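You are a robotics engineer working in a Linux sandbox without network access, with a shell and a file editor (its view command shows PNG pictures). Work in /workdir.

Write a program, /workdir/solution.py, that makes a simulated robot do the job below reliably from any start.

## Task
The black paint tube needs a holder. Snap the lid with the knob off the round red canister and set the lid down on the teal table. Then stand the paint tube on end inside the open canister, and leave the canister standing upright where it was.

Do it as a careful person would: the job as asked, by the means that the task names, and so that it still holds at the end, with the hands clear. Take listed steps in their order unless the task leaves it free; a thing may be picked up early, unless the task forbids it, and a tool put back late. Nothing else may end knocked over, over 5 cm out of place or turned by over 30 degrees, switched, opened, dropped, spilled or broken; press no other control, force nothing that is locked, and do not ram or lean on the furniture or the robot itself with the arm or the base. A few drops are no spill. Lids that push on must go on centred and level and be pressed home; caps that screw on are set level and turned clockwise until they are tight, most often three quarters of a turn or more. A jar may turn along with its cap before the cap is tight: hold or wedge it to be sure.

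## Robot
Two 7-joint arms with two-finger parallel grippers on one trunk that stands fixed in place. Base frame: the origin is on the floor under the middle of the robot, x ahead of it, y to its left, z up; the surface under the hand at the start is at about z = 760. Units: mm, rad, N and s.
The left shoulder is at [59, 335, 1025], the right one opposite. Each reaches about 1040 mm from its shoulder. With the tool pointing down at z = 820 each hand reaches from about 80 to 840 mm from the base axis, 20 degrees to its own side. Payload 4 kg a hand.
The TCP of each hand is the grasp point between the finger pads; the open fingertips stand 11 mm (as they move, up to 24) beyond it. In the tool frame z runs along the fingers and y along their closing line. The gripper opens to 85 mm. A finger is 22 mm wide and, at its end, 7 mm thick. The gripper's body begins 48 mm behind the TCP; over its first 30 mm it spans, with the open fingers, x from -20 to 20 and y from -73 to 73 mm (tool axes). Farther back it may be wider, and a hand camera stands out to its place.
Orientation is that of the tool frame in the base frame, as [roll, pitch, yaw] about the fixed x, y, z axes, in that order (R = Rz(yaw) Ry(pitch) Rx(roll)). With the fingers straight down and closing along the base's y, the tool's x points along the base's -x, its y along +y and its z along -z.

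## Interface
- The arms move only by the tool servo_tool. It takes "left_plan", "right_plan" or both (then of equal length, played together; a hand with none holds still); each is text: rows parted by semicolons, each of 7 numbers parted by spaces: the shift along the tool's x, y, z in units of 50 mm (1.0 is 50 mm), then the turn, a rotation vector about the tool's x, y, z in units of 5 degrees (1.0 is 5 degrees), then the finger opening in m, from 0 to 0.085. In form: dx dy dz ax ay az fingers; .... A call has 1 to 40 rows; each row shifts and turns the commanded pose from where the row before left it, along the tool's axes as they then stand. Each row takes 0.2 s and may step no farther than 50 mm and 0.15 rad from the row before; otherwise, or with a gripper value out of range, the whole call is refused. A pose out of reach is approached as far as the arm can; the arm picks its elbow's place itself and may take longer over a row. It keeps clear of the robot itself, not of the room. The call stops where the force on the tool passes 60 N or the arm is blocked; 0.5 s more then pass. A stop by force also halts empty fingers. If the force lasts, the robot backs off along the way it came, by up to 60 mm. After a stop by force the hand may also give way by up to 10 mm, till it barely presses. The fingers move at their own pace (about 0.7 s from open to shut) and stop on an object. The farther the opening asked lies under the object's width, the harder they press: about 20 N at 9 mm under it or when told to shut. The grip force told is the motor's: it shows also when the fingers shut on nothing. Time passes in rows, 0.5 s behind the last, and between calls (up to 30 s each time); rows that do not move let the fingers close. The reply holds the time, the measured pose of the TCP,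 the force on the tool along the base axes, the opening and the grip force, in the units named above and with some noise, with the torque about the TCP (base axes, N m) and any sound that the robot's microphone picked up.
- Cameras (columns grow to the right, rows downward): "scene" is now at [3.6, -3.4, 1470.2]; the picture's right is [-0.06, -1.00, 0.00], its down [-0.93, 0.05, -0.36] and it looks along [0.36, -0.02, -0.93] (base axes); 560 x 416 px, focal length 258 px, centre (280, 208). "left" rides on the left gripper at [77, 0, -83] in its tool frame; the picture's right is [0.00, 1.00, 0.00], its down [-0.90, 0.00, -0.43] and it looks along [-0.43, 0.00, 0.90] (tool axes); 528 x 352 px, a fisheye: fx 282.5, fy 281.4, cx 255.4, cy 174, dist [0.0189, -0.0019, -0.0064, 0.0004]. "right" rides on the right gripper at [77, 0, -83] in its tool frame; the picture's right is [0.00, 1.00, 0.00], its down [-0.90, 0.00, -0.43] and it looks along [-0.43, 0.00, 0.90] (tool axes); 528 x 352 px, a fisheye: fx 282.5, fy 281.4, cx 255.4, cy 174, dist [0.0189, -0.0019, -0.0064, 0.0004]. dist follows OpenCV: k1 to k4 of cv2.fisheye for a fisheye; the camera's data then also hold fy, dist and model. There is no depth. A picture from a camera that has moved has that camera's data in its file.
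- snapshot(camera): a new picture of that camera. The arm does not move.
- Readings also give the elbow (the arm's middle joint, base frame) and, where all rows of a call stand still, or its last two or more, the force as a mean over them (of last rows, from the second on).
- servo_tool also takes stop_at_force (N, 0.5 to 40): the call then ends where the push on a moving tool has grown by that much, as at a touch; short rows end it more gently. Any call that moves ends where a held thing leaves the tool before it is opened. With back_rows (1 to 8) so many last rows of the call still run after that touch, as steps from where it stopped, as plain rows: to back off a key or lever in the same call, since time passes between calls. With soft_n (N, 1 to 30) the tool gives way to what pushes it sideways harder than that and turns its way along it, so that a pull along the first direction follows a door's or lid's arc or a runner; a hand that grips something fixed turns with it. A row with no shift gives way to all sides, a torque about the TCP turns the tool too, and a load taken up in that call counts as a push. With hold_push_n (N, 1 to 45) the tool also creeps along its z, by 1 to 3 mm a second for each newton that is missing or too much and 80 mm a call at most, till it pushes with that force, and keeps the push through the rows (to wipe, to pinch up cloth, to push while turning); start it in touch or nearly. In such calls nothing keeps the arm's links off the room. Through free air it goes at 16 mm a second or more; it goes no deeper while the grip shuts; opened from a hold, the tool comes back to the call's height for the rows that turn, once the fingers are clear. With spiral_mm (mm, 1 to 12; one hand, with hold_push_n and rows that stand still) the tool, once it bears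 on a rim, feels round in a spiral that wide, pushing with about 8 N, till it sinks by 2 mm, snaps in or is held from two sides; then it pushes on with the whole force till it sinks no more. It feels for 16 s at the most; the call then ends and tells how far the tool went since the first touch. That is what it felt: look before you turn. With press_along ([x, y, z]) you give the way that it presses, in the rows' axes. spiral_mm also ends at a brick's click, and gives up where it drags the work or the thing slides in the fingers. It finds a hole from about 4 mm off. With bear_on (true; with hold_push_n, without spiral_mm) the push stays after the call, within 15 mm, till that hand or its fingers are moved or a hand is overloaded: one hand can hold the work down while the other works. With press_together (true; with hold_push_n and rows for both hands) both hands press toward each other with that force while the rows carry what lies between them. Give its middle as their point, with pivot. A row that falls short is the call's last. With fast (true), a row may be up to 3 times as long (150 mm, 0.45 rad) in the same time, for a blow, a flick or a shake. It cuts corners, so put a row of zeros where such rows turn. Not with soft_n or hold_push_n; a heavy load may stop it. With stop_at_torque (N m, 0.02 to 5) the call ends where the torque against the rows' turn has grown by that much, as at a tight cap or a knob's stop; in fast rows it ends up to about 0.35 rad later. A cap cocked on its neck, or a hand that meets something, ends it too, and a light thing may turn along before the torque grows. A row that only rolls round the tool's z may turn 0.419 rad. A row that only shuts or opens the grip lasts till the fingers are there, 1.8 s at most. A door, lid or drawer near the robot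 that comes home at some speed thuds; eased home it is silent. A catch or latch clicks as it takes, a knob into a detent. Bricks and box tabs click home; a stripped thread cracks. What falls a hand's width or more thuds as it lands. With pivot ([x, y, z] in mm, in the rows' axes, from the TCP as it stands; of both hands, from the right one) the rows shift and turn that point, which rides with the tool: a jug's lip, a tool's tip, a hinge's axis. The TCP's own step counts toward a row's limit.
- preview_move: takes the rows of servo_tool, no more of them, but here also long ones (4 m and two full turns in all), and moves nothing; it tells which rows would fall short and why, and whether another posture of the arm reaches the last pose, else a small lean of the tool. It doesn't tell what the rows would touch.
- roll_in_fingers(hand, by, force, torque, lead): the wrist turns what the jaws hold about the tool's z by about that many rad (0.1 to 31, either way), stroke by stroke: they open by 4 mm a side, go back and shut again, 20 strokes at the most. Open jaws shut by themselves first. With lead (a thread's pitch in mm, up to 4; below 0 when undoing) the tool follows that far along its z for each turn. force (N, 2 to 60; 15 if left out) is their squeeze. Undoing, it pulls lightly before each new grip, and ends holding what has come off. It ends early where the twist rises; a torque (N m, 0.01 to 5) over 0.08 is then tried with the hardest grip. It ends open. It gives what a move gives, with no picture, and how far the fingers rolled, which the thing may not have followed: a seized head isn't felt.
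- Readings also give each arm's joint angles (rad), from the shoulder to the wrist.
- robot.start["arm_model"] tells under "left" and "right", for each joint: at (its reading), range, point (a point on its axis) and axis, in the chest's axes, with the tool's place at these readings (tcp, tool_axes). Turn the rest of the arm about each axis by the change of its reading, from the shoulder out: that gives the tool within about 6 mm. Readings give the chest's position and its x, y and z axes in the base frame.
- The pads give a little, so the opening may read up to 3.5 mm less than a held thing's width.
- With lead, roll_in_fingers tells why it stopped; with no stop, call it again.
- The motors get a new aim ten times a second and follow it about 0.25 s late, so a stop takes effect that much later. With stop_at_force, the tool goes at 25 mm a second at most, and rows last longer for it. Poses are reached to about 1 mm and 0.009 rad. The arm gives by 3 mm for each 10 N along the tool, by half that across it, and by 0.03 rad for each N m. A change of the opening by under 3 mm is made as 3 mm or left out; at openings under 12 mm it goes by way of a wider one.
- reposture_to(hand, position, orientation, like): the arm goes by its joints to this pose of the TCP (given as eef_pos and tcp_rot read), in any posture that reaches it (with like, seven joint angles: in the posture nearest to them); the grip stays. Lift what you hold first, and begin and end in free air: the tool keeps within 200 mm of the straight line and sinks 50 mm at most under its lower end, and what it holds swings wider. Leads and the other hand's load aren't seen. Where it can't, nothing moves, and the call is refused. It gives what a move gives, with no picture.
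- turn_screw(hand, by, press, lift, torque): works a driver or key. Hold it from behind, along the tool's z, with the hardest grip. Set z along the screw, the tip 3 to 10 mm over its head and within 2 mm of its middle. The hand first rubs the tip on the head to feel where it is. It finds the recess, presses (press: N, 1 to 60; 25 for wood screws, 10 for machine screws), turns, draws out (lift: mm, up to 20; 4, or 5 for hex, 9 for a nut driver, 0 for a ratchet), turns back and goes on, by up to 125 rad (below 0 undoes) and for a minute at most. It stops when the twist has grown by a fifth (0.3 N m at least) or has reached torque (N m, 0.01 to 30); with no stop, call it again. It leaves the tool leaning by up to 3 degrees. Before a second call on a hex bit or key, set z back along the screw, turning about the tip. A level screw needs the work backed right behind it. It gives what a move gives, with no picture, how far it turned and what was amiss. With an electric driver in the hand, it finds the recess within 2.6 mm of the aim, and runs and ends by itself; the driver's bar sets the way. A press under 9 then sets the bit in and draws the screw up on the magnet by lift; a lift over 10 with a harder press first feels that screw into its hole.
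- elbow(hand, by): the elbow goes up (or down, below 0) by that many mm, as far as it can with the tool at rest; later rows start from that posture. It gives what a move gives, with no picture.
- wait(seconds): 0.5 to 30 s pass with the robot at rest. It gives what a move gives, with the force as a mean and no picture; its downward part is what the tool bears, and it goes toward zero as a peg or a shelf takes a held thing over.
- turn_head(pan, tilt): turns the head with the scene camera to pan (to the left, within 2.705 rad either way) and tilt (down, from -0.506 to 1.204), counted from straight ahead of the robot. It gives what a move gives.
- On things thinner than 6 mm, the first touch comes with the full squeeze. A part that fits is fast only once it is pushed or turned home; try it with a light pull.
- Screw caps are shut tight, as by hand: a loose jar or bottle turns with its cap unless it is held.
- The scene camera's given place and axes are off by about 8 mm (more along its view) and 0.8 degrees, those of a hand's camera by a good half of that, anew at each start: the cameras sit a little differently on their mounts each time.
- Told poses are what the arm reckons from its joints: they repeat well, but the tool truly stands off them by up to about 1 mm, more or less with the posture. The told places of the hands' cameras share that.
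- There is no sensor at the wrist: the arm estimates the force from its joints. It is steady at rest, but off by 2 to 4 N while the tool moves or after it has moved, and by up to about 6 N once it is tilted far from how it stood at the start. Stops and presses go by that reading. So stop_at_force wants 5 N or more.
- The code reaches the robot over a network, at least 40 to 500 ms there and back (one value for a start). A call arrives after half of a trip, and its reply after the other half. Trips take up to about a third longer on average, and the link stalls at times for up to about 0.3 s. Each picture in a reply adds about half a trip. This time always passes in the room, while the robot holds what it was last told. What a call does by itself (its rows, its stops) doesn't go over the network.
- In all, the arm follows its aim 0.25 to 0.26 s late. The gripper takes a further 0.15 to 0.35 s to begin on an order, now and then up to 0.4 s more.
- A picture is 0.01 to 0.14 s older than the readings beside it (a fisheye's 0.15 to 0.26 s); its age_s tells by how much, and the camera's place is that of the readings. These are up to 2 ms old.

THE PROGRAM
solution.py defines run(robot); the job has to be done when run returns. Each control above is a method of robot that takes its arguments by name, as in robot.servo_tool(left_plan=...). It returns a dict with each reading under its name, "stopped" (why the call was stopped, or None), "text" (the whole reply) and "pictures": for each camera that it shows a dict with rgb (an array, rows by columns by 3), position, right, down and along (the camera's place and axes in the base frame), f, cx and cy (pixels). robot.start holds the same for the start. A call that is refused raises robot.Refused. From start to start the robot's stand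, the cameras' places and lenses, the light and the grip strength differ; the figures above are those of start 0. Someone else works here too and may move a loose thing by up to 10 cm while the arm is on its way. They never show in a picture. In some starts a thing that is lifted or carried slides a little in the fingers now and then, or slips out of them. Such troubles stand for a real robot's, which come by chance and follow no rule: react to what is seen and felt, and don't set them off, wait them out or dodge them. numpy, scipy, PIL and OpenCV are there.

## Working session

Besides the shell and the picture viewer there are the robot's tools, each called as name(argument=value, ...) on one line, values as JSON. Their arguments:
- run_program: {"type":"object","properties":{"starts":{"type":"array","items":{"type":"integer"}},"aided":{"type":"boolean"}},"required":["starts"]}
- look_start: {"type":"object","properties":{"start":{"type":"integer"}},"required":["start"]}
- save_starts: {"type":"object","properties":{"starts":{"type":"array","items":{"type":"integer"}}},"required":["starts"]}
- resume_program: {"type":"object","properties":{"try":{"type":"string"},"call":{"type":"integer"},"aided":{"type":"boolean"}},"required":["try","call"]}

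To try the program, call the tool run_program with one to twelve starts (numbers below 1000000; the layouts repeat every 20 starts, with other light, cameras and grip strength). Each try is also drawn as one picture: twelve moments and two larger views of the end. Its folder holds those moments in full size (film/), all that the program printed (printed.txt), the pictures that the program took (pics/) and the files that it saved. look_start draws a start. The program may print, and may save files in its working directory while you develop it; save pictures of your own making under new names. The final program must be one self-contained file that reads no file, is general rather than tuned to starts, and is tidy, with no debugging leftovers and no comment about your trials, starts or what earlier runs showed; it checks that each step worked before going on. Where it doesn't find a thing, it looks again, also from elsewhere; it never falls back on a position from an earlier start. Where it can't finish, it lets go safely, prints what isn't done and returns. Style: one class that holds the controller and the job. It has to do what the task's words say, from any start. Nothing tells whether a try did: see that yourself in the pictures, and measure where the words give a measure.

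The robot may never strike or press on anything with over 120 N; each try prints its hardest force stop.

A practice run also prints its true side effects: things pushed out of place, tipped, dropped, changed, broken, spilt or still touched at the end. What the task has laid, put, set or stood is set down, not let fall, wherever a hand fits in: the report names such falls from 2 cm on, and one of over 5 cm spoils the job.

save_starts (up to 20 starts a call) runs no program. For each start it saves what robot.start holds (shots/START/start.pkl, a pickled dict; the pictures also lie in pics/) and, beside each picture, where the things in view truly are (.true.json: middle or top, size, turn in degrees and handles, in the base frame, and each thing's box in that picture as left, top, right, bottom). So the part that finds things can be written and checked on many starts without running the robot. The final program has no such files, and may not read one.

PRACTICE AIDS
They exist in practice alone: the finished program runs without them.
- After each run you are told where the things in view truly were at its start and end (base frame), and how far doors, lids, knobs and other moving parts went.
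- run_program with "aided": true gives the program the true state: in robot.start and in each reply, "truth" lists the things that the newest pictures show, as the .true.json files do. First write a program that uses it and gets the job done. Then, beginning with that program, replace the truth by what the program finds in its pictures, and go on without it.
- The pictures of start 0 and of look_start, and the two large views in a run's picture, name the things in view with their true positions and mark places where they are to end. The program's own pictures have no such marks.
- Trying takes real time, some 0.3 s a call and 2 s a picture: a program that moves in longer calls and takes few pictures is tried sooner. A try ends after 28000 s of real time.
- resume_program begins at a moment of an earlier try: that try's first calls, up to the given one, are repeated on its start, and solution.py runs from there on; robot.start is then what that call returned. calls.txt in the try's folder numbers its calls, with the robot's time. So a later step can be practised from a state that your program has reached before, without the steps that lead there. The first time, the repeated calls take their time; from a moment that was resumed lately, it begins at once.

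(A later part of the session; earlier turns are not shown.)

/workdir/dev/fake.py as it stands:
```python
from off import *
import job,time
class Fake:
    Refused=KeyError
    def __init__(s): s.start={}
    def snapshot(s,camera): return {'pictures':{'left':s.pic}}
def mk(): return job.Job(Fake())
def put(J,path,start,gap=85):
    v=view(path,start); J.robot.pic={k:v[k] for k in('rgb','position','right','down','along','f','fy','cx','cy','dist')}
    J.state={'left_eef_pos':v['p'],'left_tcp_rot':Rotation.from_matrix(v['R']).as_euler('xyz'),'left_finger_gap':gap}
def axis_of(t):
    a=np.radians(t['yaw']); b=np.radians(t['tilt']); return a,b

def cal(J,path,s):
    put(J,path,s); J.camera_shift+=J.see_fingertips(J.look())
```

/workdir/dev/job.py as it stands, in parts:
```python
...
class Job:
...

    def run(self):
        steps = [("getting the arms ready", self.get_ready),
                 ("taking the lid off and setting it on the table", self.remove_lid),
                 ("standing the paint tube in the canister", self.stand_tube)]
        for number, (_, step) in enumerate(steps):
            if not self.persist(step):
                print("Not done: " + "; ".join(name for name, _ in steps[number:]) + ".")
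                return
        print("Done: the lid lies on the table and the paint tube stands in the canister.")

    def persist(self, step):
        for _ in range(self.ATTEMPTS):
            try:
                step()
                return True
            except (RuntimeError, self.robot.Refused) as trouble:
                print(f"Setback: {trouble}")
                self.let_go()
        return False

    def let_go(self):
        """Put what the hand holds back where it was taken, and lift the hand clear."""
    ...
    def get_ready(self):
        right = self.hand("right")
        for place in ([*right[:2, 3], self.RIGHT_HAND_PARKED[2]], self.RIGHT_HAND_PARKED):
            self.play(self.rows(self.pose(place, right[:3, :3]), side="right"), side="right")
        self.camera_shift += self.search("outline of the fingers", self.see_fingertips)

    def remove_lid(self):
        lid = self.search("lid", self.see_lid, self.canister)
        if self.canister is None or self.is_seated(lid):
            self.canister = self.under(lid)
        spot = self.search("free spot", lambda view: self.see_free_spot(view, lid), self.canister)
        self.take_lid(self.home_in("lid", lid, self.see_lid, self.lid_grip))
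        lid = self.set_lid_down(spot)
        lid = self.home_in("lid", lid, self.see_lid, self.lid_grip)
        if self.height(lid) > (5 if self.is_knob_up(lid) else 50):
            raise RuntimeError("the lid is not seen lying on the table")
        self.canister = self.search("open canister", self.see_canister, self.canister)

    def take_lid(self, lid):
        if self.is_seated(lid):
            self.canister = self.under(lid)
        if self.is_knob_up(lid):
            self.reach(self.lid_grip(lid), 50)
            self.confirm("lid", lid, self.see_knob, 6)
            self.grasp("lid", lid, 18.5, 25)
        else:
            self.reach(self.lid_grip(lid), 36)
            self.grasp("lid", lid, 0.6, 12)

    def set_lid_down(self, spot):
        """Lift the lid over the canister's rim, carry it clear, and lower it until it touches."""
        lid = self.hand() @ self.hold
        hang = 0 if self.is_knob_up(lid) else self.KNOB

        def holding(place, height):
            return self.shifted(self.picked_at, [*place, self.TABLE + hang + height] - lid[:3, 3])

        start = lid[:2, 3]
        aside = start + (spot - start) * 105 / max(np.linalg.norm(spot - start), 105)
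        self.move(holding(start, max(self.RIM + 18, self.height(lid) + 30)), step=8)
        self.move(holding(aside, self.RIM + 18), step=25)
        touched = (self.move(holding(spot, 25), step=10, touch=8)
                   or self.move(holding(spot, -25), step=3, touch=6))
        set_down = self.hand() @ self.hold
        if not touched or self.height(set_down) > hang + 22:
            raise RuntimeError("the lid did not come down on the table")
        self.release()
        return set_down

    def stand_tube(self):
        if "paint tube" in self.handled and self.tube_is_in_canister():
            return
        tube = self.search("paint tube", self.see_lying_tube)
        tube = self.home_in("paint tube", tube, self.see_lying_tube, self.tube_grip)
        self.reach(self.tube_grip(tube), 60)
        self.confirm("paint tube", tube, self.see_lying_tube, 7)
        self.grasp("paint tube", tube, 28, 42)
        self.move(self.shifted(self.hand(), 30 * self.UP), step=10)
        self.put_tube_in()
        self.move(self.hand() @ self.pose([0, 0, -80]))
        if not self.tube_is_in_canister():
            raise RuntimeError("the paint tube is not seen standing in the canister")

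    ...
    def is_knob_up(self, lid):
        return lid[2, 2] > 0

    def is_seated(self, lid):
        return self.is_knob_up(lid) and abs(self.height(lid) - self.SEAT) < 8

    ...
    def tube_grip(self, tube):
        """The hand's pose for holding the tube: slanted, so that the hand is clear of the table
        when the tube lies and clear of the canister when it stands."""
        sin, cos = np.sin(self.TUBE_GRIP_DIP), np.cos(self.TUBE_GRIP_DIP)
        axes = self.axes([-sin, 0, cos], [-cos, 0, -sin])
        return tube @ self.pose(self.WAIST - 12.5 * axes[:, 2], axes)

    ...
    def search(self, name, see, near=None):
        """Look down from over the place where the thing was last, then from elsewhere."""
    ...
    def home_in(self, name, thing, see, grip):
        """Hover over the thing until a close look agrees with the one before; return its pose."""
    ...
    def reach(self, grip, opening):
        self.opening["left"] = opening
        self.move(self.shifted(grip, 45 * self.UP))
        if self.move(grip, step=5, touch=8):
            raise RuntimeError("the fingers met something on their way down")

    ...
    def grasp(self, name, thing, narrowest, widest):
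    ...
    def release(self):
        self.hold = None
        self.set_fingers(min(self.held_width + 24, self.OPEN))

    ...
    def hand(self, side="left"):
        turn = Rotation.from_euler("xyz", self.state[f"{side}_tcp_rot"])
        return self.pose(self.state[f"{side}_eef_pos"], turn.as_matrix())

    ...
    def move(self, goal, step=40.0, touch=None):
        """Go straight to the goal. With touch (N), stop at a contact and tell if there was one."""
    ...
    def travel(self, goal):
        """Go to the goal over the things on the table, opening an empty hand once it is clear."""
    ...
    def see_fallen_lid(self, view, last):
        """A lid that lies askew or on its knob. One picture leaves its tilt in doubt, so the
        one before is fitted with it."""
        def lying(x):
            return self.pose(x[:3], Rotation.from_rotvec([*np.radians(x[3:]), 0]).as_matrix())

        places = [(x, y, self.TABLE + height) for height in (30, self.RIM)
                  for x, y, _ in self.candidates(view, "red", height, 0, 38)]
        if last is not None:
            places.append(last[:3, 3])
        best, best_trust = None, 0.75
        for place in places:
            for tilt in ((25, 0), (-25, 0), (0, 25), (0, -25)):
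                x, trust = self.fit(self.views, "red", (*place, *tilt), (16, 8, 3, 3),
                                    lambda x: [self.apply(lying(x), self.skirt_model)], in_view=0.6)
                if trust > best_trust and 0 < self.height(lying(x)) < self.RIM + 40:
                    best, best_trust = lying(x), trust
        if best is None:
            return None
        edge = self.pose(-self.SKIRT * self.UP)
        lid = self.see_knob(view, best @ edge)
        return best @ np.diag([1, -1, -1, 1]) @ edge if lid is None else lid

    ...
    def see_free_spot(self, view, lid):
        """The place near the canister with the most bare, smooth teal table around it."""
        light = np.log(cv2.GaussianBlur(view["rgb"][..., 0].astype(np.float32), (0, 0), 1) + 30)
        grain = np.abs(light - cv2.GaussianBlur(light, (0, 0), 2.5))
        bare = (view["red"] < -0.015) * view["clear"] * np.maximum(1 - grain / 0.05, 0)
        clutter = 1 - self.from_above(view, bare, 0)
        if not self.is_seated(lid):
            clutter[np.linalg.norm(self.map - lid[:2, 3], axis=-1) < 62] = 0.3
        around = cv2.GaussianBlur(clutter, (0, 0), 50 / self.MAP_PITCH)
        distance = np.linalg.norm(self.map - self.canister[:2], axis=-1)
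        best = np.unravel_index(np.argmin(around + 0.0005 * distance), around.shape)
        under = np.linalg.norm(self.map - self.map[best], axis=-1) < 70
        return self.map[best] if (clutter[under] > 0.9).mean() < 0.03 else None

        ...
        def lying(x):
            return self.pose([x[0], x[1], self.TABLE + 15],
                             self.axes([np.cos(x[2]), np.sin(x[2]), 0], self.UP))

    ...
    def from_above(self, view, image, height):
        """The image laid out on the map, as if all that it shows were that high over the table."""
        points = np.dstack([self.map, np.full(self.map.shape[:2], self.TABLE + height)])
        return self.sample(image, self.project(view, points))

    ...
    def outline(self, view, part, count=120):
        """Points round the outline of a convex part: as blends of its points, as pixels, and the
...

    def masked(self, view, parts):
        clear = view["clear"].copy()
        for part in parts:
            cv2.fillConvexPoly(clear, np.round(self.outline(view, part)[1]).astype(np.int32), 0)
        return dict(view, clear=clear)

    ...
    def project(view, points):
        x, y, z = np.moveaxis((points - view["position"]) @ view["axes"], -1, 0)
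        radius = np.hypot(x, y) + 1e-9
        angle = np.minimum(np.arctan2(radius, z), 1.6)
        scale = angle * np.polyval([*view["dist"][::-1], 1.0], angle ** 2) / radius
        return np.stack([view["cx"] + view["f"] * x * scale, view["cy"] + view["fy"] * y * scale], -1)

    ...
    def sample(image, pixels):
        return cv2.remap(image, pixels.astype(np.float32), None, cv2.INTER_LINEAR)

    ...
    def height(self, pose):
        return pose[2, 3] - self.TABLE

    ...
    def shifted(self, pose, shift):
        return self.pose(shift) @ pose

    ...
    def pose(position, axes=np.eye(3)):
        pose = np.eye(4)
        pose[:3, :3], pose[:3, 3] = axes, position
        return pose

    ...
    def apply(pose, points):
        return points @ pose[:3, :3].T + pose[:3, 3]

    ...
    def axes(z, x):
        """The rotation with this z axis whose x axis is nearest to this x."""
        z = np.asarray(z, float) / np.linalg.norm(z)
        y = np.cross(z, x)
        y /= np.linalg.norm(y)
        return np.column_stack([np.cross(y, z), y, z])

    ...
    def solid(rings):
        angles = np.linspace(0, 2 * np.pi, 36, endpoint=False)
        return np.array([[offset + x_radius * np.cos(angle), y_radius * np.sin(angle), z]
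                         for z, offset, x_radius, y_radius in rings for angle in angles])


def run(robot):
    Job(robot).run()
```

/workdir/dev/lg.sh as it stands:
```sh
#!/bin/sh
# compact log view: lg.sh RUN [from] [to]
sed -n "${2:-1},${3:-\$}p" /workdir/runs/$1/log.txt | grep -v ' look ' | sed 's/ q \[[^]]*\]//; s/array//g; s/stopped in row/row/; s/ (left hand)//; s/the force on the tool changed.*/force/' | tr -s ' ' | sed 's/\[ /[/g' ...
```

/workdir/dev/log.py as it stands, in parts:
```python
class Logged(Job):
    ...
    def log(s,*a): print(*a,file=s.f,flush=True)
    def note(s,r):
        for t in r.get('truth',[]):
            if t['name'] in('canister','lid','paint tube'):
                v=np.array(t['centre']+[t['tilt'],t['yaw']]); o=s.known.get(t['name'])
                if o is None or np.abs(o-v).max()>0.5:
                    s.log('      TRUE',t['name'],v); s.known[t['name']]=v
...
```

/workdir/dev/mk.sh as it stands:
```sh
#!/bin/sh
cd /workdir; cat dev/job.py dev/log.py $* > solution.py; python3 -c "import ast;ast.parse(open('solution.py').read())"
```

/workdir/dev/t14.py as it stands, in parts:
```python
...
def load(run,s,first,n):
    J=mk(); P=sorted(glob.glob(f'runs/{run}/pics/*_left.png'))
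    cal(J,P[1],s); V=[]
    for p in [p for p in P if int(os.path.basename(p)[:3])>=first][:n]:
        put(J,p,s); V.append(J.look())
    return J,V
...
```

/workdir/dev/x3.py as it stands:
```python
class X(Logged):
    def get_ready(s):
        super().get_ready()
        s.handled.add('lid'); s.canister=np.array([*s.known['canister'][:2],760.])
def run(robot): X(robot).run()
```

resume_program(try="013_start19", call=19, aided=true)

```text
start 19: the program ran to its end; ended at 128 s after 62 calls; force stops 0; side effects: none; picture: runs/020_start19/film.png
truly, at the start (base frame, mm): canister middle [320.0, 110.0, 800.0], turned 90.0 degrees; paint tube middle [279.0, -140.0, 775.0], turned 160.0 degrees; lid middle [320.0, 110.0, 848.0], turned 90.0 degrees; box lid middle [520.0, 350.0, 857.0], turned 102.0 degrees; stapler arm middle [320.0, 331.0, 801.0], turned to -0.0 degrees (shut 0.0, open 9.0); craft kit in cellophane middle [485.0, -81.0, 765.0], turned 66.0 degrees; gift box middle [520.0, 350.0, 808.0], turned 102.0 degrees; craft kit in cellophane middle [504.0, -208.0, 768.0], turned 68.0 degrees; stapler middle [320.0, 330.0, 776.0], turned 110.0 degrees; craft kit in cellophane middle [641.0, -127.0, 771.0], turned 66.0 degrees; craft kit in cellophane middle [627.0, -270.0, 773.0], turned 75.0 degrees
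truly, at the end (base frame, mm): canister middle [320.0, 109.0, 800.0], turned 90.0 degrees; paint tube middle [318.0, 107.0, 833.0], turned -119.0 degrees; oval tin top [320.0, 109.0, 764.0], turned 90.0 degrees; stapler arm middle [320.0, 331.0, 801.0], turned to -0.0 degrees (shut 0.0, open 9.0); stapler middle [320.0, 330.0, 776.0], turned 110.0 degrees; box lid middle [519.0, 358.0, 857.0], turned 97.0 degrees; gift box middle [518.0, 359.0, 808.0], turned 97.0 degrees; lid middle [619.0, 124.0, 782.0], turned -11.0 degrees; paper gift bag middle [411.0, -514.0, 874.0]; paper gift bag middle [508.0, -507.0, 874.0]; paper gift bag middle [434.0, -648.0, 874.0]; paper gift bag middle [587.0, -509.0, 874.0]; paper gift bag middle [508.0, -640.0, 874.0]; craft kit in cellophane middle [485.0, -81.0, 765.0], turned 66.0 degrees; disc sander plug middle [382.0, 600.0, 845.0], turned 90.0 degrees; paper gift bag middle [583.0, -643.0, 874.0]
truly, parts that move: stapler arm turns from 0 (shut) to 9 (open) degrees: -0 at the start, -0 to -0 on the way, -0 at the end
Done: the lid lies on the table and the paint tube stands in the canister.
```

resume_program(try="016_start21", call=25, aided=true)

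```text
start 21: the program ran to its end; ended at 250 s after 130 calls; force stops 0; side effects: none; picture: runs/021_start21/film.png
truly, at the start (base frame, mm): canister middle [420.0, 110.0, 800.0], turned 90.0 degrees; paint tube middle [379.0, -140.0, 775.0], turned 160.0 degrees; box lid middle [620.0, 350.0, 857.0], turned 102.0 degrees; stapler arm middle [419.0, 331.0, 801.0], turned to -0.0 degrees (shut 0.0, open 9.0); lid middle [420.0, 110.0, 848.0], turned 90.0 degrees; stapler middle [420.0, 330.0, 776.0], turned 110.0 degrees; gift box middle [620.0, 350.0, 808.0], turned 102.0 degrees; disc sander plug middle [482.0, 600.0, 845.0], turned 90.0 degrees; craft kit in cellophane middle [585.0, -81.0, 765.0], turned 66.0 degrees; craft kit in cellophane middle [604.0, -208.0, 768.0], turned 68.0 degrees
truly, at the end (base frame, mm): canister middle [420.0, 110.0, 800.0], turned 90.0 degrees; paint tube middle [420.0, 113.0, 833.0], turned -119.0 degrees; oval tin top [420.0, 110.0, 764.0], turned 90.0 degrees; lid middle [555.0, 194.0, 782.0], turned -93.0 degrees; stapler arm middle [419.0, 331.0, 801.0], turned to -0.0 degrees (shut 0.0, open 9.0); stapler middle [420.0, 330.0, 776.0], turned 110.0 degrees; box lid middle [621.0, 359.0, 857.0], turned 100.0 degrees; gift box middle [621.0, 358.0, 808.0], turned 100.0 degrees; paper gift bag middle [512.0, -514.0, 874.0]; craft kit in cellophane middle [585.0, -81.0, 765.0], turned 66.0 degrees; paper gift bag middle [608.0, -506.0, 874.0]; paper gift bag middle [534.0, -647.0, 874.0]; paper gift bag middle [608.0, -639.0, 874.0]
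truly, parts that move: stapler arm turns from 0 (shut) to 9 (open) degrees: -0 at the start, -0 to -0 on the way, -0 at the end
Setback: the lid did not come down on the table
Setback: what the hand held has slipped out
Setback: what the hand held has slipped out
Done: the lid lies on the table and the paint tube stands in the canister.
```

resume_program(try="016_start23", call=33, aided=true)

```text
start 23: the program ran to its end; ended at 136 s after 57 calls; force stops 0; side effects: none; picture: runs/022_start23/film.png
truly, at the start (base frame, mm): canister middle [320.0, 110.0, 800.0], turned 90.0 degrees; paint tube middle [279.0, -140.0, 775.0], turned 160.0 degrees; box lid middle [520.0, 350.0, 857.0], turned 102.0 degrees; gift box middle [520.0, 350.0, 808.0], turned 102.0 degrees; craft kit in cellophane middle [485.0, -81.0, 765.0], turned 66.0 degrees; stapler arm middle [320.0, 331.0, 801.0], turned to -0.0 degrees (shut 0.0, open 9.0); lid middle [320.0, 110.0, 848.0], turned 90.0 degrees; craft kit in cellophane middle [504.0, -208.0, 768.0], turned 68.0 degrees; stapler middle [320.0, 330.0, 776.0], turned 110.0 degrees; craft kit in cellophane middle [641.0, -127.0, 771.0], turned 66.0 degrees; disc sander plug middle [382.0, 600.0, 845.0], turned 90.0 degrees; craft kit in cellophane middle [627.0, -270.0, 773.0], turned 75.0 degrees; disc sander cord middle [543.0, 572.0, 768.0]; paper gift bag middle [508.0, -507.0, 874.0]
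truly, at the end (base frame, mm): canister middle [320.0, 109.0, 800.0], turned 90.0 degrees; paint tube middle [318.0, 109.0, 833.0], turned -114.0 degrees; oval tin top [320.0, 109.0, 764.0], turned 90.0 degrees; stapler arm middle [320.0, 331.0, 801.0], turned to -0.0 degrees (shut 0.0, open 9.0); lid middle [497.0, 159.0, 782.0], turned 81.0 degrees; stapler middle [320.0, 330.0, 776.0], turned 110.0 degrees; box lid middle [520.0, 350.0, 857.0], turned 102.0 degrees; gift box middle [520.0, 350.0, 808.0], turned 102.0 degrees; paper gift bag middle [411.0, -514.0, 874.0]; paper gift bag middle [508.0, -507.0, 874.0]; paper gift bag middle [434.0, -648.0, 874.0]; paper gift bag middle [587.0, -509.0, 874.0]; paper gift bag middle [508.0, -640.0, 874.0]; craft kit in cellophane middle [484.0, -85.0, 765.0], turned 68.0 degrees; disc sander plug middle [382.0, 600.0, 845.0], turned 90.0 degrees; paper gift bag middle [583.0, -643.0, 874.0]
truly, parts that move: stapler arm turns from 0 (shut) to 9 (open) degrees: -0 at the start, -0 to -0 on the way, -0 at the end
Done: the lid lies on the table and the paint tube stands in the canister.
```

```bash
cd /workdir && for r in 020_start19 021_start21 022_start23; do echo == $r; dev/lg.sh $r | grep -E 'TRUE lid|see_fallen|see_level_lid \(|free|LETGO|row|gap [0-9]\.|canister' | cut -c1-110; done
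```

```text
== 020_start19
 TRUE canister [320. 109. 800. 0. 90.]
 TRUE lid [464. 197. 782. 142. -11.]
 see_fallen_lid (([461.8, 184.4, 796.3]), ([6.1, 31.9, -47.2]), 79.1)
 see_free_spot [616. 116.]
 see_fallen_lid (([461.3, 184.4, 796.1]), ([8.4, 30.6, -47.7]), 74.6)
t=45.8 play [475.2 220.9 832.5] [0.01, 0.0, -1.0] gap 7.9 
 TRUE lid [461. 189. 788. 157. -13.]
t=49.1 play [475.3 221. 934.9] [-0.0, -0.0, -1.0] gap 7.9 
 TRUE lid [461. 189. 891. 158. -13.]
t=50.8 play [571.1 178.2 932.6] [0.01, 0.0, -1.0] gap 7.9 
 TRUE lid [557. 146. 888. 157. -13.]
t=55.4 play [630.2 152.1 860.5] [0.01, 0.0, -1.0] gap 7.6 
 TRUE lid [616. 120. 817. 158. -13.]
t=59.1 play [631. 153.3 824.7] [0.0, 0.0, -1.0] gap 6.8 ['row 15: force
 TRUE lid [617. 119. 783. 162. -12.]
 TRUE lid [620. 125. 782. 178. -11.]
 TRUE lid [619. 124. 782. 180. -11.]
 see_fallen_lid None
 see_fallen_lid (([619.4, 123.6, 803.8]), ([-1.6, 0. , -57.3]), 178.5)
 see_fallen_lid (([619.2, 123.7, 802.4]), ([0.8, 1.5, -57.3]), 62.9)
 see_canister [318. 107.2 760. ]
t=120.3 play [320.8 117.6 868.5] [-0.22, -0.85, -0.48] gap 35.6 ['row 8: force
== 021_start21
 TRUE canister [420. 110. 800. 0. 90.]
 TRUE lid [502. 181. 782. 142. -93.]
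t=32.7 play [517.2 138.1 910.6] [0.0, 0.01, -1.0] gap 0.0 
t=33.5 play [517.2 138.1 910.6] [0.0, 0.01, -1.0] gap 0.0 
 see_fallen_lid (([509.9, 174.1, 781.1]), ([6.6, 27.4, -49.9]), 76.4)
 see_free_spot [640. 144.]
 see_fallen_lid (([502.1, 169.4, 796. ]), ([2.5, 32.6, -47.1]), 85.6)
 see_fallen_lid (([501.8, 169.1, 796. ]), ([2.4, 32.3, -47.2]), 85.8)
t=62.0 play [501.5 208.6 832.8] [-0.0, 0.0, -1.0] gap 7.9 
 TRUE lid [504. 173. 788. 157. -91.]
t=65.2 play [502.2 208.7 934.7] [-0.0, 0.0, -1.0] gap 3.1 
 TRUE lid [503. 165. 903. 180. -93.]
t=67.5 play [603.9 189.7 934.5] [-0.0, 0.0, -1.0] gap 3.1 
 TRUE lid [605. 146. 903. 180. -93.]
t=71.5 play [640. 182.6 859.7] [-0.0, -0.0, -1.0] gap 3.1 
 TRUE lid [640. 139. 828. 180. -93.]
t=75.5 play [640.1 184. 812.7] [-0.0, -0.0, -1.0] gap 3.1 
 TRUE lid [641. 140. 782. 179. -93.]
LETGO
t=77.6 play [639.7 183.2 967.6] [-0.0, 0.01, -1.0] gap 3.1 
 TRUE lid [640. 140. 936. 180. -93.]
t=79.0 play [501.6 209.8 950. ] [-0.0, 0.01, -1.0] gap 3.1 
 TRUE lid [502. 166. 918. 179. -93.]
t=80.1 play [501.6 206.8 872.9] [-0.0, 0.0, -1.0] gap 3.1 
 TRUE lid [502. 163. 836. 178. -96.]
t=83.2 play [501.7 206.8 817.8] [-0.0, -0.0, -1.0] gap 3.1 ['row 11: force
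 TRUE lid [502. 163. 782. 178. -96.]
 TRUE lid [503. 163. 782. 180. -96.]
 see_fallen_lid None
 see_fallen_lid (([502.7, 163.9, 804.1]), ([-3. , -1.1, -57.2]), -159.7)
 see_free_spot [660. 140.]
 see_fallen_lid (([503.8, 163.6, 803.8]), ([0.1, -0.7, -57.3]), -78.0)
t=112.3 play [511. 120.6 815.8] [0.0, -0.0, -1.0] gap 3.1 
 TRUE lid [503. 164. 782. 180. -96.]
t=115.3 play [510.5 120.3 909.2] [0.0, 0.0, -1.0] gap 3.1 
 TRUE lid [503. 164. 875. 180. -96.]
t=116.7 play [599.7 106.8 908.8] [-0.0, -0.0, -1.0] gap 0.0 ['heard: thud', 'row 5: the held thing left the to
 TRUE lid [545. 118. 782. 142. -93.]
LETGO
t=118.8 play [600.2 106.9 970.2] [0.0, -0.01, -1.0] gap 0.0 
t=120.3 play [600.5 106.6 1009.3] [0.0, -0.01, -1.0] gap 0.0 
 see_fallen_lid (([419.2, 113.3, 833.5]), ([1. , -10.9, -56.2]), -84.6)
 see_free_spot [396. 184.]
 see_fallen_lid (([544.4, 106.1, 798.4]), ([1.5, 32.9, -46.9]), 87.3)
 see_fallen_lid (([545.2, 106.1, 797.6]), ([1.4, 32.6, -47.1]), 87.5)
t=146.0 play [545.1 144.6 834.8] [-0.01, 0.01, -1.0] gap 3.1 
 TRUE lid [545. 101. 803. 180. -93.]
t=147.8 play [545.3 144.2 881.1] [-0.0, 0.0, -1.0] gap 0.0 ['row 7: the held thing left the tool; the commande
 TRUE lid [547. 112. 783. 159. -90.]
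LETGO
t=150.9 play [545.9 144.3 968.3] [-0.01, 0.0, -1.0] gap 0.0 
 TRUE lid [545. 102. 782. 142. -89.]
t=151.8 play [545.3 144.7 1010.9] [-0.0, 0.0, -1.0] gap 0.0 
 see_fallen_lid None
 see_fallen_lid (([543.9, 90.7, 796.9]), ([4.5, 32.8, -46.8]), 82.1)
 see_free_spot [556. 196.]
 see_fallen_lid (([543.9, 90.5, 798.5]), ([4.1, 32.7, -46.8]), 82.8)
t=171.9 play [551.1 128.5 835. ] [0.0, -0.0, -1.0] gap 3.1 
 TRUE lid [542. 86. 800. 178. -91.]
t=175.1 play [551. 128.2 934.4] [0.0, -0.0, -1.0] gap 3.1 
 TRUE lid [542. 86. 899. 177. -91.]
t=176.7 play [563.7 233.1 933.2] [0.0, 0.0, -1.0] gap 3.1 
 TRUE lid [555. 190. 898. 177. -91.]
t=180.2 play [563.6 233.1 861.1] [0.0, 0.0, -1.0] gap 3.1 
 TRUE lid [555. 191. 826. 177. -91.]
t=183.7 play [564.1 232.2 826.2] [0.0, 0.0, -1.0] gap 3.1 ['row 15: force
 TRUE lid [555. 190. 791. 177. -91.]
 TRUE lid [555. 194. 782. 180. -93.]
 see_fallen_lid None
 see_fallen_lid (([556. , 194.7, 803.8]), ([-2.4, 0.1, -57.2]), 178.7)
 see_fallen_lid (([555.1, 194.4, 804.3]), ([0.9, 1.5, -57.3]), 60.9)
 see_canister [419.3 110.8 760. ]
t=243.1 play [422. 121.1 867.1] [-0.22, -0.87, -0.44] gap 35.5 ['row 8: force
== 022_start23
 TRUE canister [320. 109. 800. 0. 90.]
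 TRUE lid [415. 89. 782. 0. 80.]
t=54.6 play [417.1 135.6 910.2] [0.0, -0.0, -1.0] gap 0.0 
t=55.5 play [417.1 135.6 910.2] [0.0, -0.0, -1.0] gap 0.0 
 see_level_lid (([414.3, 86.7, 760. ]), ([0. , 0. , 57.3]), 0.0)
 see_free_spot [496. 160.]
 see_level_lid (([414.4, 87.9, 760. ]), ([0. , 0. , 57.3]), 0.0)
 TRUE lid [415. 87. 782. 0. 81.]
 TRUE lid [415. 87. 878. 0. 81.]
 TRUE lid [494. 156. 879. 0. 81.]
 TRUE lid [496. 159. 807. 0. 81.]
t=82.7 play [497.7 159.2 810.4] [0.0, -0.0, -1.0] gap 20.0 ['row 11: force
 TRUE lid [497. 159. 782. 0. 81.]
 see_level_lid (([496.6, 158.7, 760. ]), ([0. , 0. , 57.3]), 0.0)
 see_canister [318.2 107.8 760. ]
t=129.2 play [319.5 118.2 867.2] [-0.18, -0.87, -0.46] gap 35.6 ['row 6: force
```

```bash
cd /workdir && python3 -c "
import json
for t in json.load(open('shots/21/pics/000_scene.true.json')) if isinstance(json.load(open('shots/21/pics/000_scene.true.json')),list) else json.load(open('shots/21/pics/000_scene.true.json'))['things']:
    if any(k in t['name'] for k in('box','stapler','lid','cell')): print({k:t[k] for k in t if k in('name','centre','size','yaw')})
"; dev/lg.sh 021_start21 | sed -n '1,48p' | grep -v TRUE | cut -c1-100
```

```text
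{'name': 'box lid', 'centre': [620.0, 350.0, 857.0], 'size': [139.0, 139.0, 52.0], 'yaw': 102.0}
{'name': 'stapler arm', 'centre': [419.0, 331.0, 801.0]}
{'name': 'lid', 'centre': [420.0, 110.0, 848.0], 'size': [91.0, 91.0, 44.0], 'yaw': 90.0}
{'name': 'stapler', 'centre': [420.0, 330.0, 776.0], 'size': [150.0, 38.0, 32.0], 'yaw': 110.0}
{'name': 'gift box', 'centre': [620.0, 350.0, 808.0], 'size': [131.0, 131.0, 97.0], 'yaw': 102.0}
{'name': 'craft kit in cellophane', 'centre': [585.0, -81.0, 765.0], 'size': [168.0, 290.0, 10.0], 'yaw': 66.0}
{'name': 'craft kit in cellophane', 'centre': [604.0, -208.0, 768.0], 'size': [168.0, 270.0, 15.0], 'yaw': 68.0}
t=32.7 play [517.2 138.1 910.6] [0.0, 0.01, -1.0] gap 0.0 
t=33.5 play [517.2 138.1 910.6] [0.0, 0.01, -1.0] gap 0.0 
t=34.9 play [517.2 138.3 1009.9] [0.0, 0.0, -1.0] gap 85.2 
t=36.5 repo [350. 100.8 1079.8] [-0.0, -0.0, -1.0] gap 85.2 
 see_fingertips [0.4 -2.9 -3.8]
t=37.9 repo [420.4 109.9 1079.9] [-0.01, -0.01, -1.0] gap 85.2 
 see_level_lid None
 see_fallen_lid (([509.9, 174.1, 781.1]), ([6.6, 27.4, -49.9]), 76.4)
t=41.6 repo [420.1 110. 1080. ] [-0.0, -0.0, -1.0] gap 85.2 
 see_free_spot [640. 144.]
t=44.1 play [516.7 214.6 950.8] [0.0, 0.0, -1.0] gap 85.2 
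t=45.9 play [517.3 214.4 894.6] [0.0, 0.0, -1.0] gap 85.2 
 see_level_lid None
 see_fallen_lid (([502.1, 169.4, 796. ]), ([2.5, 32.6, -47.1]), 85.6)
t=50.5 play [516.7 214.8 949.1] [0.0, 0.0, -1.0] gap 85.2 
t=51.5 play [502. 208.5 949.9] [0.0, 0.0, -1.0] gap 85.2 
t=52.3 play [501.7 207.6 913.3] [0.0, -0.01, -1.0] gap 85.2 
 see_level_lid None
 see_fallen_lid (([501.8, 169.1, 796. ]), ([2.4, 32.3, -47.2]), 85.8)
t=57.6 play [501.3 208.2 877.9] [0.0, 0.0, -1.0] gap 44.4 
t=60.2 play [501.6 208.6 833. ] [-0.0, 0.0, -1.0] gap 36.5 
t=62.0 play [501.5 208.6 832.8] [-0.0, 0.0, -1.0] gap 7.9 
t=65.2 play [502.2 208.7 934.7] [-0.0, 0.0, -1.0] gap 3.1 
t=67.5 play [603.9 189.7 934.5] [-0.0, 0.0, -1.0] gap 3.1 
t=71.5 play [640. 182.6 859.7] [-0.0, -0.0, -1.0] gap 3.1 
t=75.5 play [640.1 184. 812.7] [-0.0, -0.0, -1.0] gap 3.1 
LETGO
t=77.6 play [639.7 183.2 967.6] [-0.0, 0.01, -1.0] gap 3.1 
t=79.0 play [501.6 209.8 950. ] [-0.0, 0.01, -1.0] gap 3.1 
t=80.1 play [501.6 206.8 872.9] [-0.0, 0.0, -1.0] gap 3.1 
t=83.2 play [501.7 206.8 817.8] [-0.0, -0.0, -1.0] gap 3.1 ['row 11: force
t=85.9 play [501.8 206.9 818. ] [-0.0, -0.0, -1.0] gap 31.9 
t=87.3 play [501.8 207.6 970.5] [0.0, -0.0, -1.0] gap 31.9 
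t=88.1 play [501.9 206.9 1010.4] [-0.0, -0.0, -1.0] gap 31.9 
t=90.5 play [501.7 206.4 1010.3] [-0.0, -0.0, -1.0] gap 85.2 
```

View /workdir/runs/021_start21/film.png

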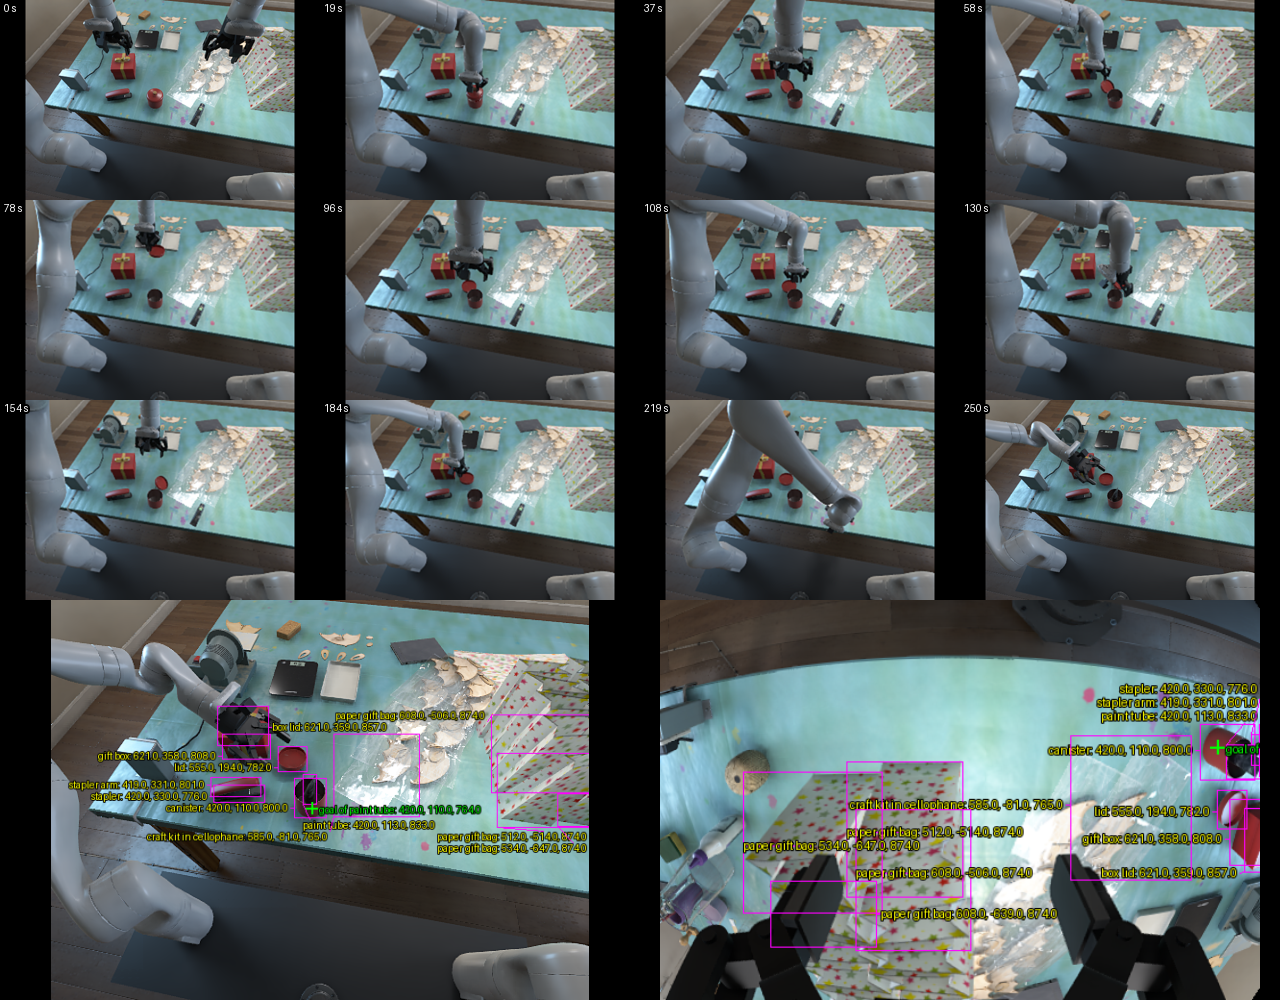

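```bash
cd /workdir && cat > dev/t17.py <<'E'
from t14 import *
for run,s,can in(('014_start21',21,(420,110)),('013_start19',19,(320,109)),('021_start21',21,(420,110)),('014_start23',23,(320,109)),('014_start26',26,(370,109)),('014_start20',20,(370,60))):
    J,V=load(run,s,24,14); out=[]
    for v in V:
        if abs(v['hand'][2,2])<.99: continue
        disc=J.solid([(0,0,r,r) for r in range(14,36,4)])
        px=J.project(v,(disc+[*can,835])[None]); c=J.sample(v['clear'],px)>.99
        if c.mean()>.6:
            r=J.sample(v['red'],px)[c]; out.append('%.2f/%.2f'%tuple(np.percentile(r,[25,50])))
    print(run,'canister',*out)
    if run in('014_start21','013_start19'):
        out=[]; P={21:(537,84,797),19:(461,186,792)}[s]
        for v in V:
            px=J.project(v,(0.8*disc+P)[None]); c=J.sample(v['clear'],px)>.99
            if c.mean()>.6:
                r=J.sample(v['red'],px)[c]; out.append('%.2f/%.2f'%tuple(np.percentile(r,[25,50])))
        print('   lid',*out)
E
python3 dev/t17.py
```

```text
014_start21 canister -0.01/-0.00 0.00/0.05 0.08/0.10 0.00/0.03 0.00/0.03 0.04/0.07 -0.01/-0.01 0.00/0.05 0.08/0.11 0.00/0.03 0.00/0.03 0.04/0.08 -0.01/-0.00 0.00/0.05
   lid 0.20/0.20 0.20/0.20 0.07/0.09 0.20/0.20 0.20/0.20 0.20/0.20 0.08/0.09 0.20/0.20 0.20/0.20 0.20/0.20
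013_start19 canister 0.00/0.01 -0.00/0.00 0.09/0.10 0.03/0.06 0.03/0.08 0.00/0.01 -0.00/0.00 0.08/0.10 0.00/0.01 0.00/0.00
   lid 0.20/0.20 0.20/0.20 0.20/0.20 0.20/0.20 0.13/0.20 0.19/0.20 0.20/0.20 0.20/0.20 0.20/0.20 0.20/0.20 0.13/0.20 0.20/0.20 0.20/0.20
021_start21 canister 0.00/0.05 -0.01/-0.01 -0.01/-0.00 0.01/0.06 0.01/0.05 -0.01/-0.00 0.00/0.04 -0.01/-0.00 -0.01/0.00 -0.01/-0.00 -0.01/-0.00 0.01/0.06 -0.01/-0.00
014_start23 canister 0.02/0.02 0.01/0.02
014_start26 canister 0.03/0.03 0.03/0.03
014_start20 canister 0.03/0.04 0.04/0.04
```

```bash
cd /workdir && python3 - <<'E'
s=open('dev/job.py').read()
def rep(a,b):
    global s
    assert s.count(a)==1,(s.count(a),a)
    s=s.replace(a,b)
a=s.index('    def run(self):'); b=s.index('    def persist(')
s=s[:a]+'''    def run(self):
        """The tube's step looks for itself whether the canister is open, so it is tried even if
        a lid that has fallen could not be set down anew."""
        steps = {"setting the lid on the table": self.remove_lid,
                 "standing the paint tube in the canister": self.stand_tube}
        ready = self.persist(self.get_ready)
        undone = [name for name, step in steps.items() if not (ready and self.persist(step))]
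        if undone:
            print(f"Not done: {'; '.join(undone)}.")
        else:
            print("Done: the lid lies on the table and the paint tube stands in the canister.")

'''+s[b:]
rep('''        self.canister = self.search("open canister", self.see_canister, self.canister)

    def take_lid''','''
    def take_lid''')
rep('''            return
        tube = self.search("paint tube"''','''            return
        self.canister = self.search("open canister", self.see_canister, self.canister)
        tube = self.search("paint tube"''')
a=s.index('    def set_lid_down('); b=s.index('    def stand_tube(')
s=s[:a]+'''    def set_lid_down(self, spot):
        """Lift the lid over the canister's rim, carry it clear, and lower it until it touches."""
        def holding(place, height):
            return self.pose([*place, self.TABLE + height], self.picked_at[:3, :3])

        lid, start = self.hand() @ self.hold, self.hand()[:2, 3]
        hang = self.KNOB_GRIP + (0 if self.is_knob_up(lid) else 20)
        end = spot + (start - lid[:2, 3]) / 2
        aside = start + (end - start) * 105 / max(np.linalg.norm(end - start), 105)
        clear = max(self.RIM + hang + 19, self.height(self.hand()) + 30)
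        self.move(holding(start, clear), step=8)
        self.move(holding(aside, clear), step=25)
        touched = (self.move(holding(end, hang + 25), step=10, touch=8)
                   or self.move(holding(end, self.KNOB_GRIP - 12), step=3, touch=6))
        if not touched or self.height(self.hand()) > hang + 22:
            raise RuntimeError("the lid did not come down on the table")
        lid = self.hand() @ self.hold
        self.release()
        return lid

'''+s[b:]
rep('''                if trust > best_trust and 0 < self.height(lying(x)) < self.RIM + 40:
                    best, best_trust = lying(x), trust
''','''                face = self.apply(lying(x), 0.6 * self.skirt_model)[None]
                red = max(np.median(self.sample(each["red"], self.project(each, face)))
                          for each in self.views)
                if trust > best_trust and red > 0.15 and 0 < self.height(lying(x)) < self.RIM + 40:
                    best, best_trust = lying(x), trust
''')
rep('''        clutter = 1 - self.from_above(view, bare, 0)
        if not self.is_seated(lid):
            clutter[np.linalg.norm(self.map - lid[:2, 3], axis=-1) < 62] = 0.3
''','''        if not self.is_seated(lid):
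            cv2.fillConvexPoly(bare, self.silhouette(view, self.apply(lid, 1.2 * self.lid_model)), 0.8)
        clutter = 1 - self.from_above(view, bare, 0)
''')
rep('''            cv2.fillConvexPoly(clear, np.round(self.outline(view, part)[1]).astype(np.int32), 0)
''','''            cv2.fillConvexPoly(clear, self.silhouette(view, part), 0)
''')
rep('''    def masked(self''','''    def silhouette(self, view, part):
        return np.round(self.outline(view, part)[1]).astype(np.int32)

    def masked(self''')
open('dev/job.py','w').write(s)
l=open('dev/log.py').read()
l=l.replace("in('canister','lid','paint tube')","in('canister','lid','paint tube','gift box','stapler')")
open('dev/log.py','w').write(l)
E
sh dev/mk.sh dev/x3.py
```

```text
(no output)
```

resume_program(try="016_start21", call=25, aided=true)

```text
start 21: the program ran to its end; ended at 158 s after 83 calls; force stops 0; side effects: none; picture: runs/023_start21/film.png
truly, at the start (base frame, mm): canister middle [420.0, 110.0, 800.0], turned 90.0 degrees; paint tube middle [379.0, -140.0, 775.0], turned 160.0 degrees; box lid middle [620.0, 350.0, 857.0], turned 102.0 degrees; stapler arm middle [419.0, 331.0, 801.0], turned to -0.0 degrees (shut 0.0, open 9.0); lid middle [420.0, 110.0, 848.0], turned 90.0 degrees; stapler middle [420.0, 330.0, 776.0], turned 110.0 degrees; gift box middle [620.0, 350.0, 808.0], turned 102.0 degrees; disc sander plug middle [482.0, 600.0, 845.0], turned 90.0 degrees; craft kit in cellophane middle [585.0, -81.0, 765.0], turned 66.0 degrees; craft kit in cellophane middle [604.0, -208.0, 768.0], turned 68.0 degrees
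truly, at the end (base frame, mm): canister middle [420.0, 110.0, 800.0], turned 90.0 degrees; paint tube middle [417.0, 111.0, 833.0], turned -120.0 degrees; oval tin top [420.0, 110.0, 764.0], turned 90.0 degrees; stapler arm middle [419.0, 331.0, 801.0], turned to -0.0 degrees (shut 0.0, open 9.0); stapler middle [420.0, 330.0, 776.0], turned 110.0 degrees; lid middle [609.0, 127.0, 782.0], turned -88.0 degrees; box lid middle [620.0, 350.0, 857.0], turned 102.0 degrees; gift box middle [620.0, 350.0, 808.0], turned 102.0 degrees; paper gift bag middle [512.0, -514.0, 874.0]; craft kit in cellophane middle [585.0, -81.0, 765.0], turned 66.0 degrees; paper gift bag middle [608.0, -506.0, 874.0]; paper gift bag middle [534.0, -647.0, 874.0]; paper gift bag middle [608.0, -639.0, 874.0]
truly, parts that move: stapler arm turns from 0 (shut) to 9 (open) degrees: -0 at the start, -0 to -0 on the way, -0 at the end
Setback: what the hand held has slipped out
Done: the lid lies on the table and the paint tube stands in the canister.
```

```bash
cd /workdir && for r in 023_start21; do echo == $r; dev/lg.sh $r | grep -E 'TRUE (lid|gift)|see_fallen|see_level_lid \(|free|LETGO|row|canister' | cut -c1-110; done
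```

```text
== 023_start21
 TRUE canister [420. 110. 800. 0. 90.]
 TRUE lid [502. 181. 782. 142. -93.]
 TRUE gift box [620. 350. 808. 0. 102.]
 see_fallen_lid (([508.5, 173.9, 781.9]), ([8.5, 29.2, -48.6]), 73.8)
 see_free_spot [616. 152.]
 see_fallen_lid (([502.4, 168.4, 796.2]), ([2.1, 32.2, -47.3]), 86.3)
 see_fallen_lid (([502.1, 168.5, 797. ]), ([2.1, 32.4, -47.2]), 86.3)
 TRUE lid [503. 163. 802. 179. -91.]
t=59.6 play [502.8 207.4 870.9] [0.0, -0.01, -1.0] gap 0.0 ['row 5: the held thing left the tool; the commande
 TRUE lid [500. 180. 782. 142. -85.]
LETGO
 see_fallen_lid None
 see_fallen_lid (([500.6, 167.3, 794. ]), ([4. , 31.6, -47.6]), 82.7)
 see_free_spot [612. 152.]
 see_fallen_lid (([498.8, 167. , 799.3]), ([3. , 33.4, -46.5]), 84.9)
 TRUE lid [499. 162. 804. 178. -88.]
 TRUE lid [499. 162. 895. 178. -88.]
 TRUE lid [599. 130. 893. 178. -88.]
 TRUE lid [609. 129. 821. 178. -88.]
t=97.5 play [616.6 170.5 814.3] [-0.0, -0.0, -1.0] gap 3.1 ['row 17: force
 TRUE lid [608. 127. 782. 178. -88.]
 TRUE lid [609. 127. 782. 180. -88.]
 see_fallen_lid None
 see_fallen_lid (([609.1, 126.6, 803.6]), ([-0. , -0.5, -57.3]), -95.1)
 see_fallen_lid (([609.3, 126.3, 804.8]), ([1.4, -0.5, -57.3]), -18.7)
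 see_canister [417.3 110.2 760. ]
t=151.3 play [419.4 119.7 868.3] [-0.22, -0.85, -0.48] gap 35.5 ['row 8: force
```

```bash
cd /workdir && cat > dev/x4.py <<'E'
class X(Logged):
    """lays the tube down anew with another heading, then does the tube step"""
    def run(s):
        s.get_ready(); s.persist(s.remove_lid)
        rng=np.random.default_rng(int(abs(s.robot.start['left_eef_pos'][0]*100)))
        tube = s.search("paint tube", s.see_lying_tube)
        tube = s.home_in("paint tube", tube, s.see_lying_tube, s.tube_grip)
        s.reach(s.tube_grip(tube), 60); s.grasp("paint tube", tube, 28, 42)
        a=HEAD[int(rng.integers(len(HEAD)))]+rng.uniform(-20,20); a=np.radians(a)
        p=s.canister[:2]+[rng.uniform(-35,20),rng.uniform(-260,-130)]
        new=s.pose([*p,775],s.axes([np.cos(a),np.sin(a),0],s.UP))
        print('laid',p.round(),round(np.degrees(a)))
        G=s.tube_grip(new); s.travel(s.shifted(G,40*s.UP)); s.move(s.shifted(G,-10*s.UP),step=4,touch=6); s.release(); s.let_go()
        print(s.persist(s.stand_tube))
HEAD=[45,90,135,180,-135,-90]
def run(robot): X(robot).run()
E
sh dev/mk.sh dev/x4.py
```

```text
(no output)
```

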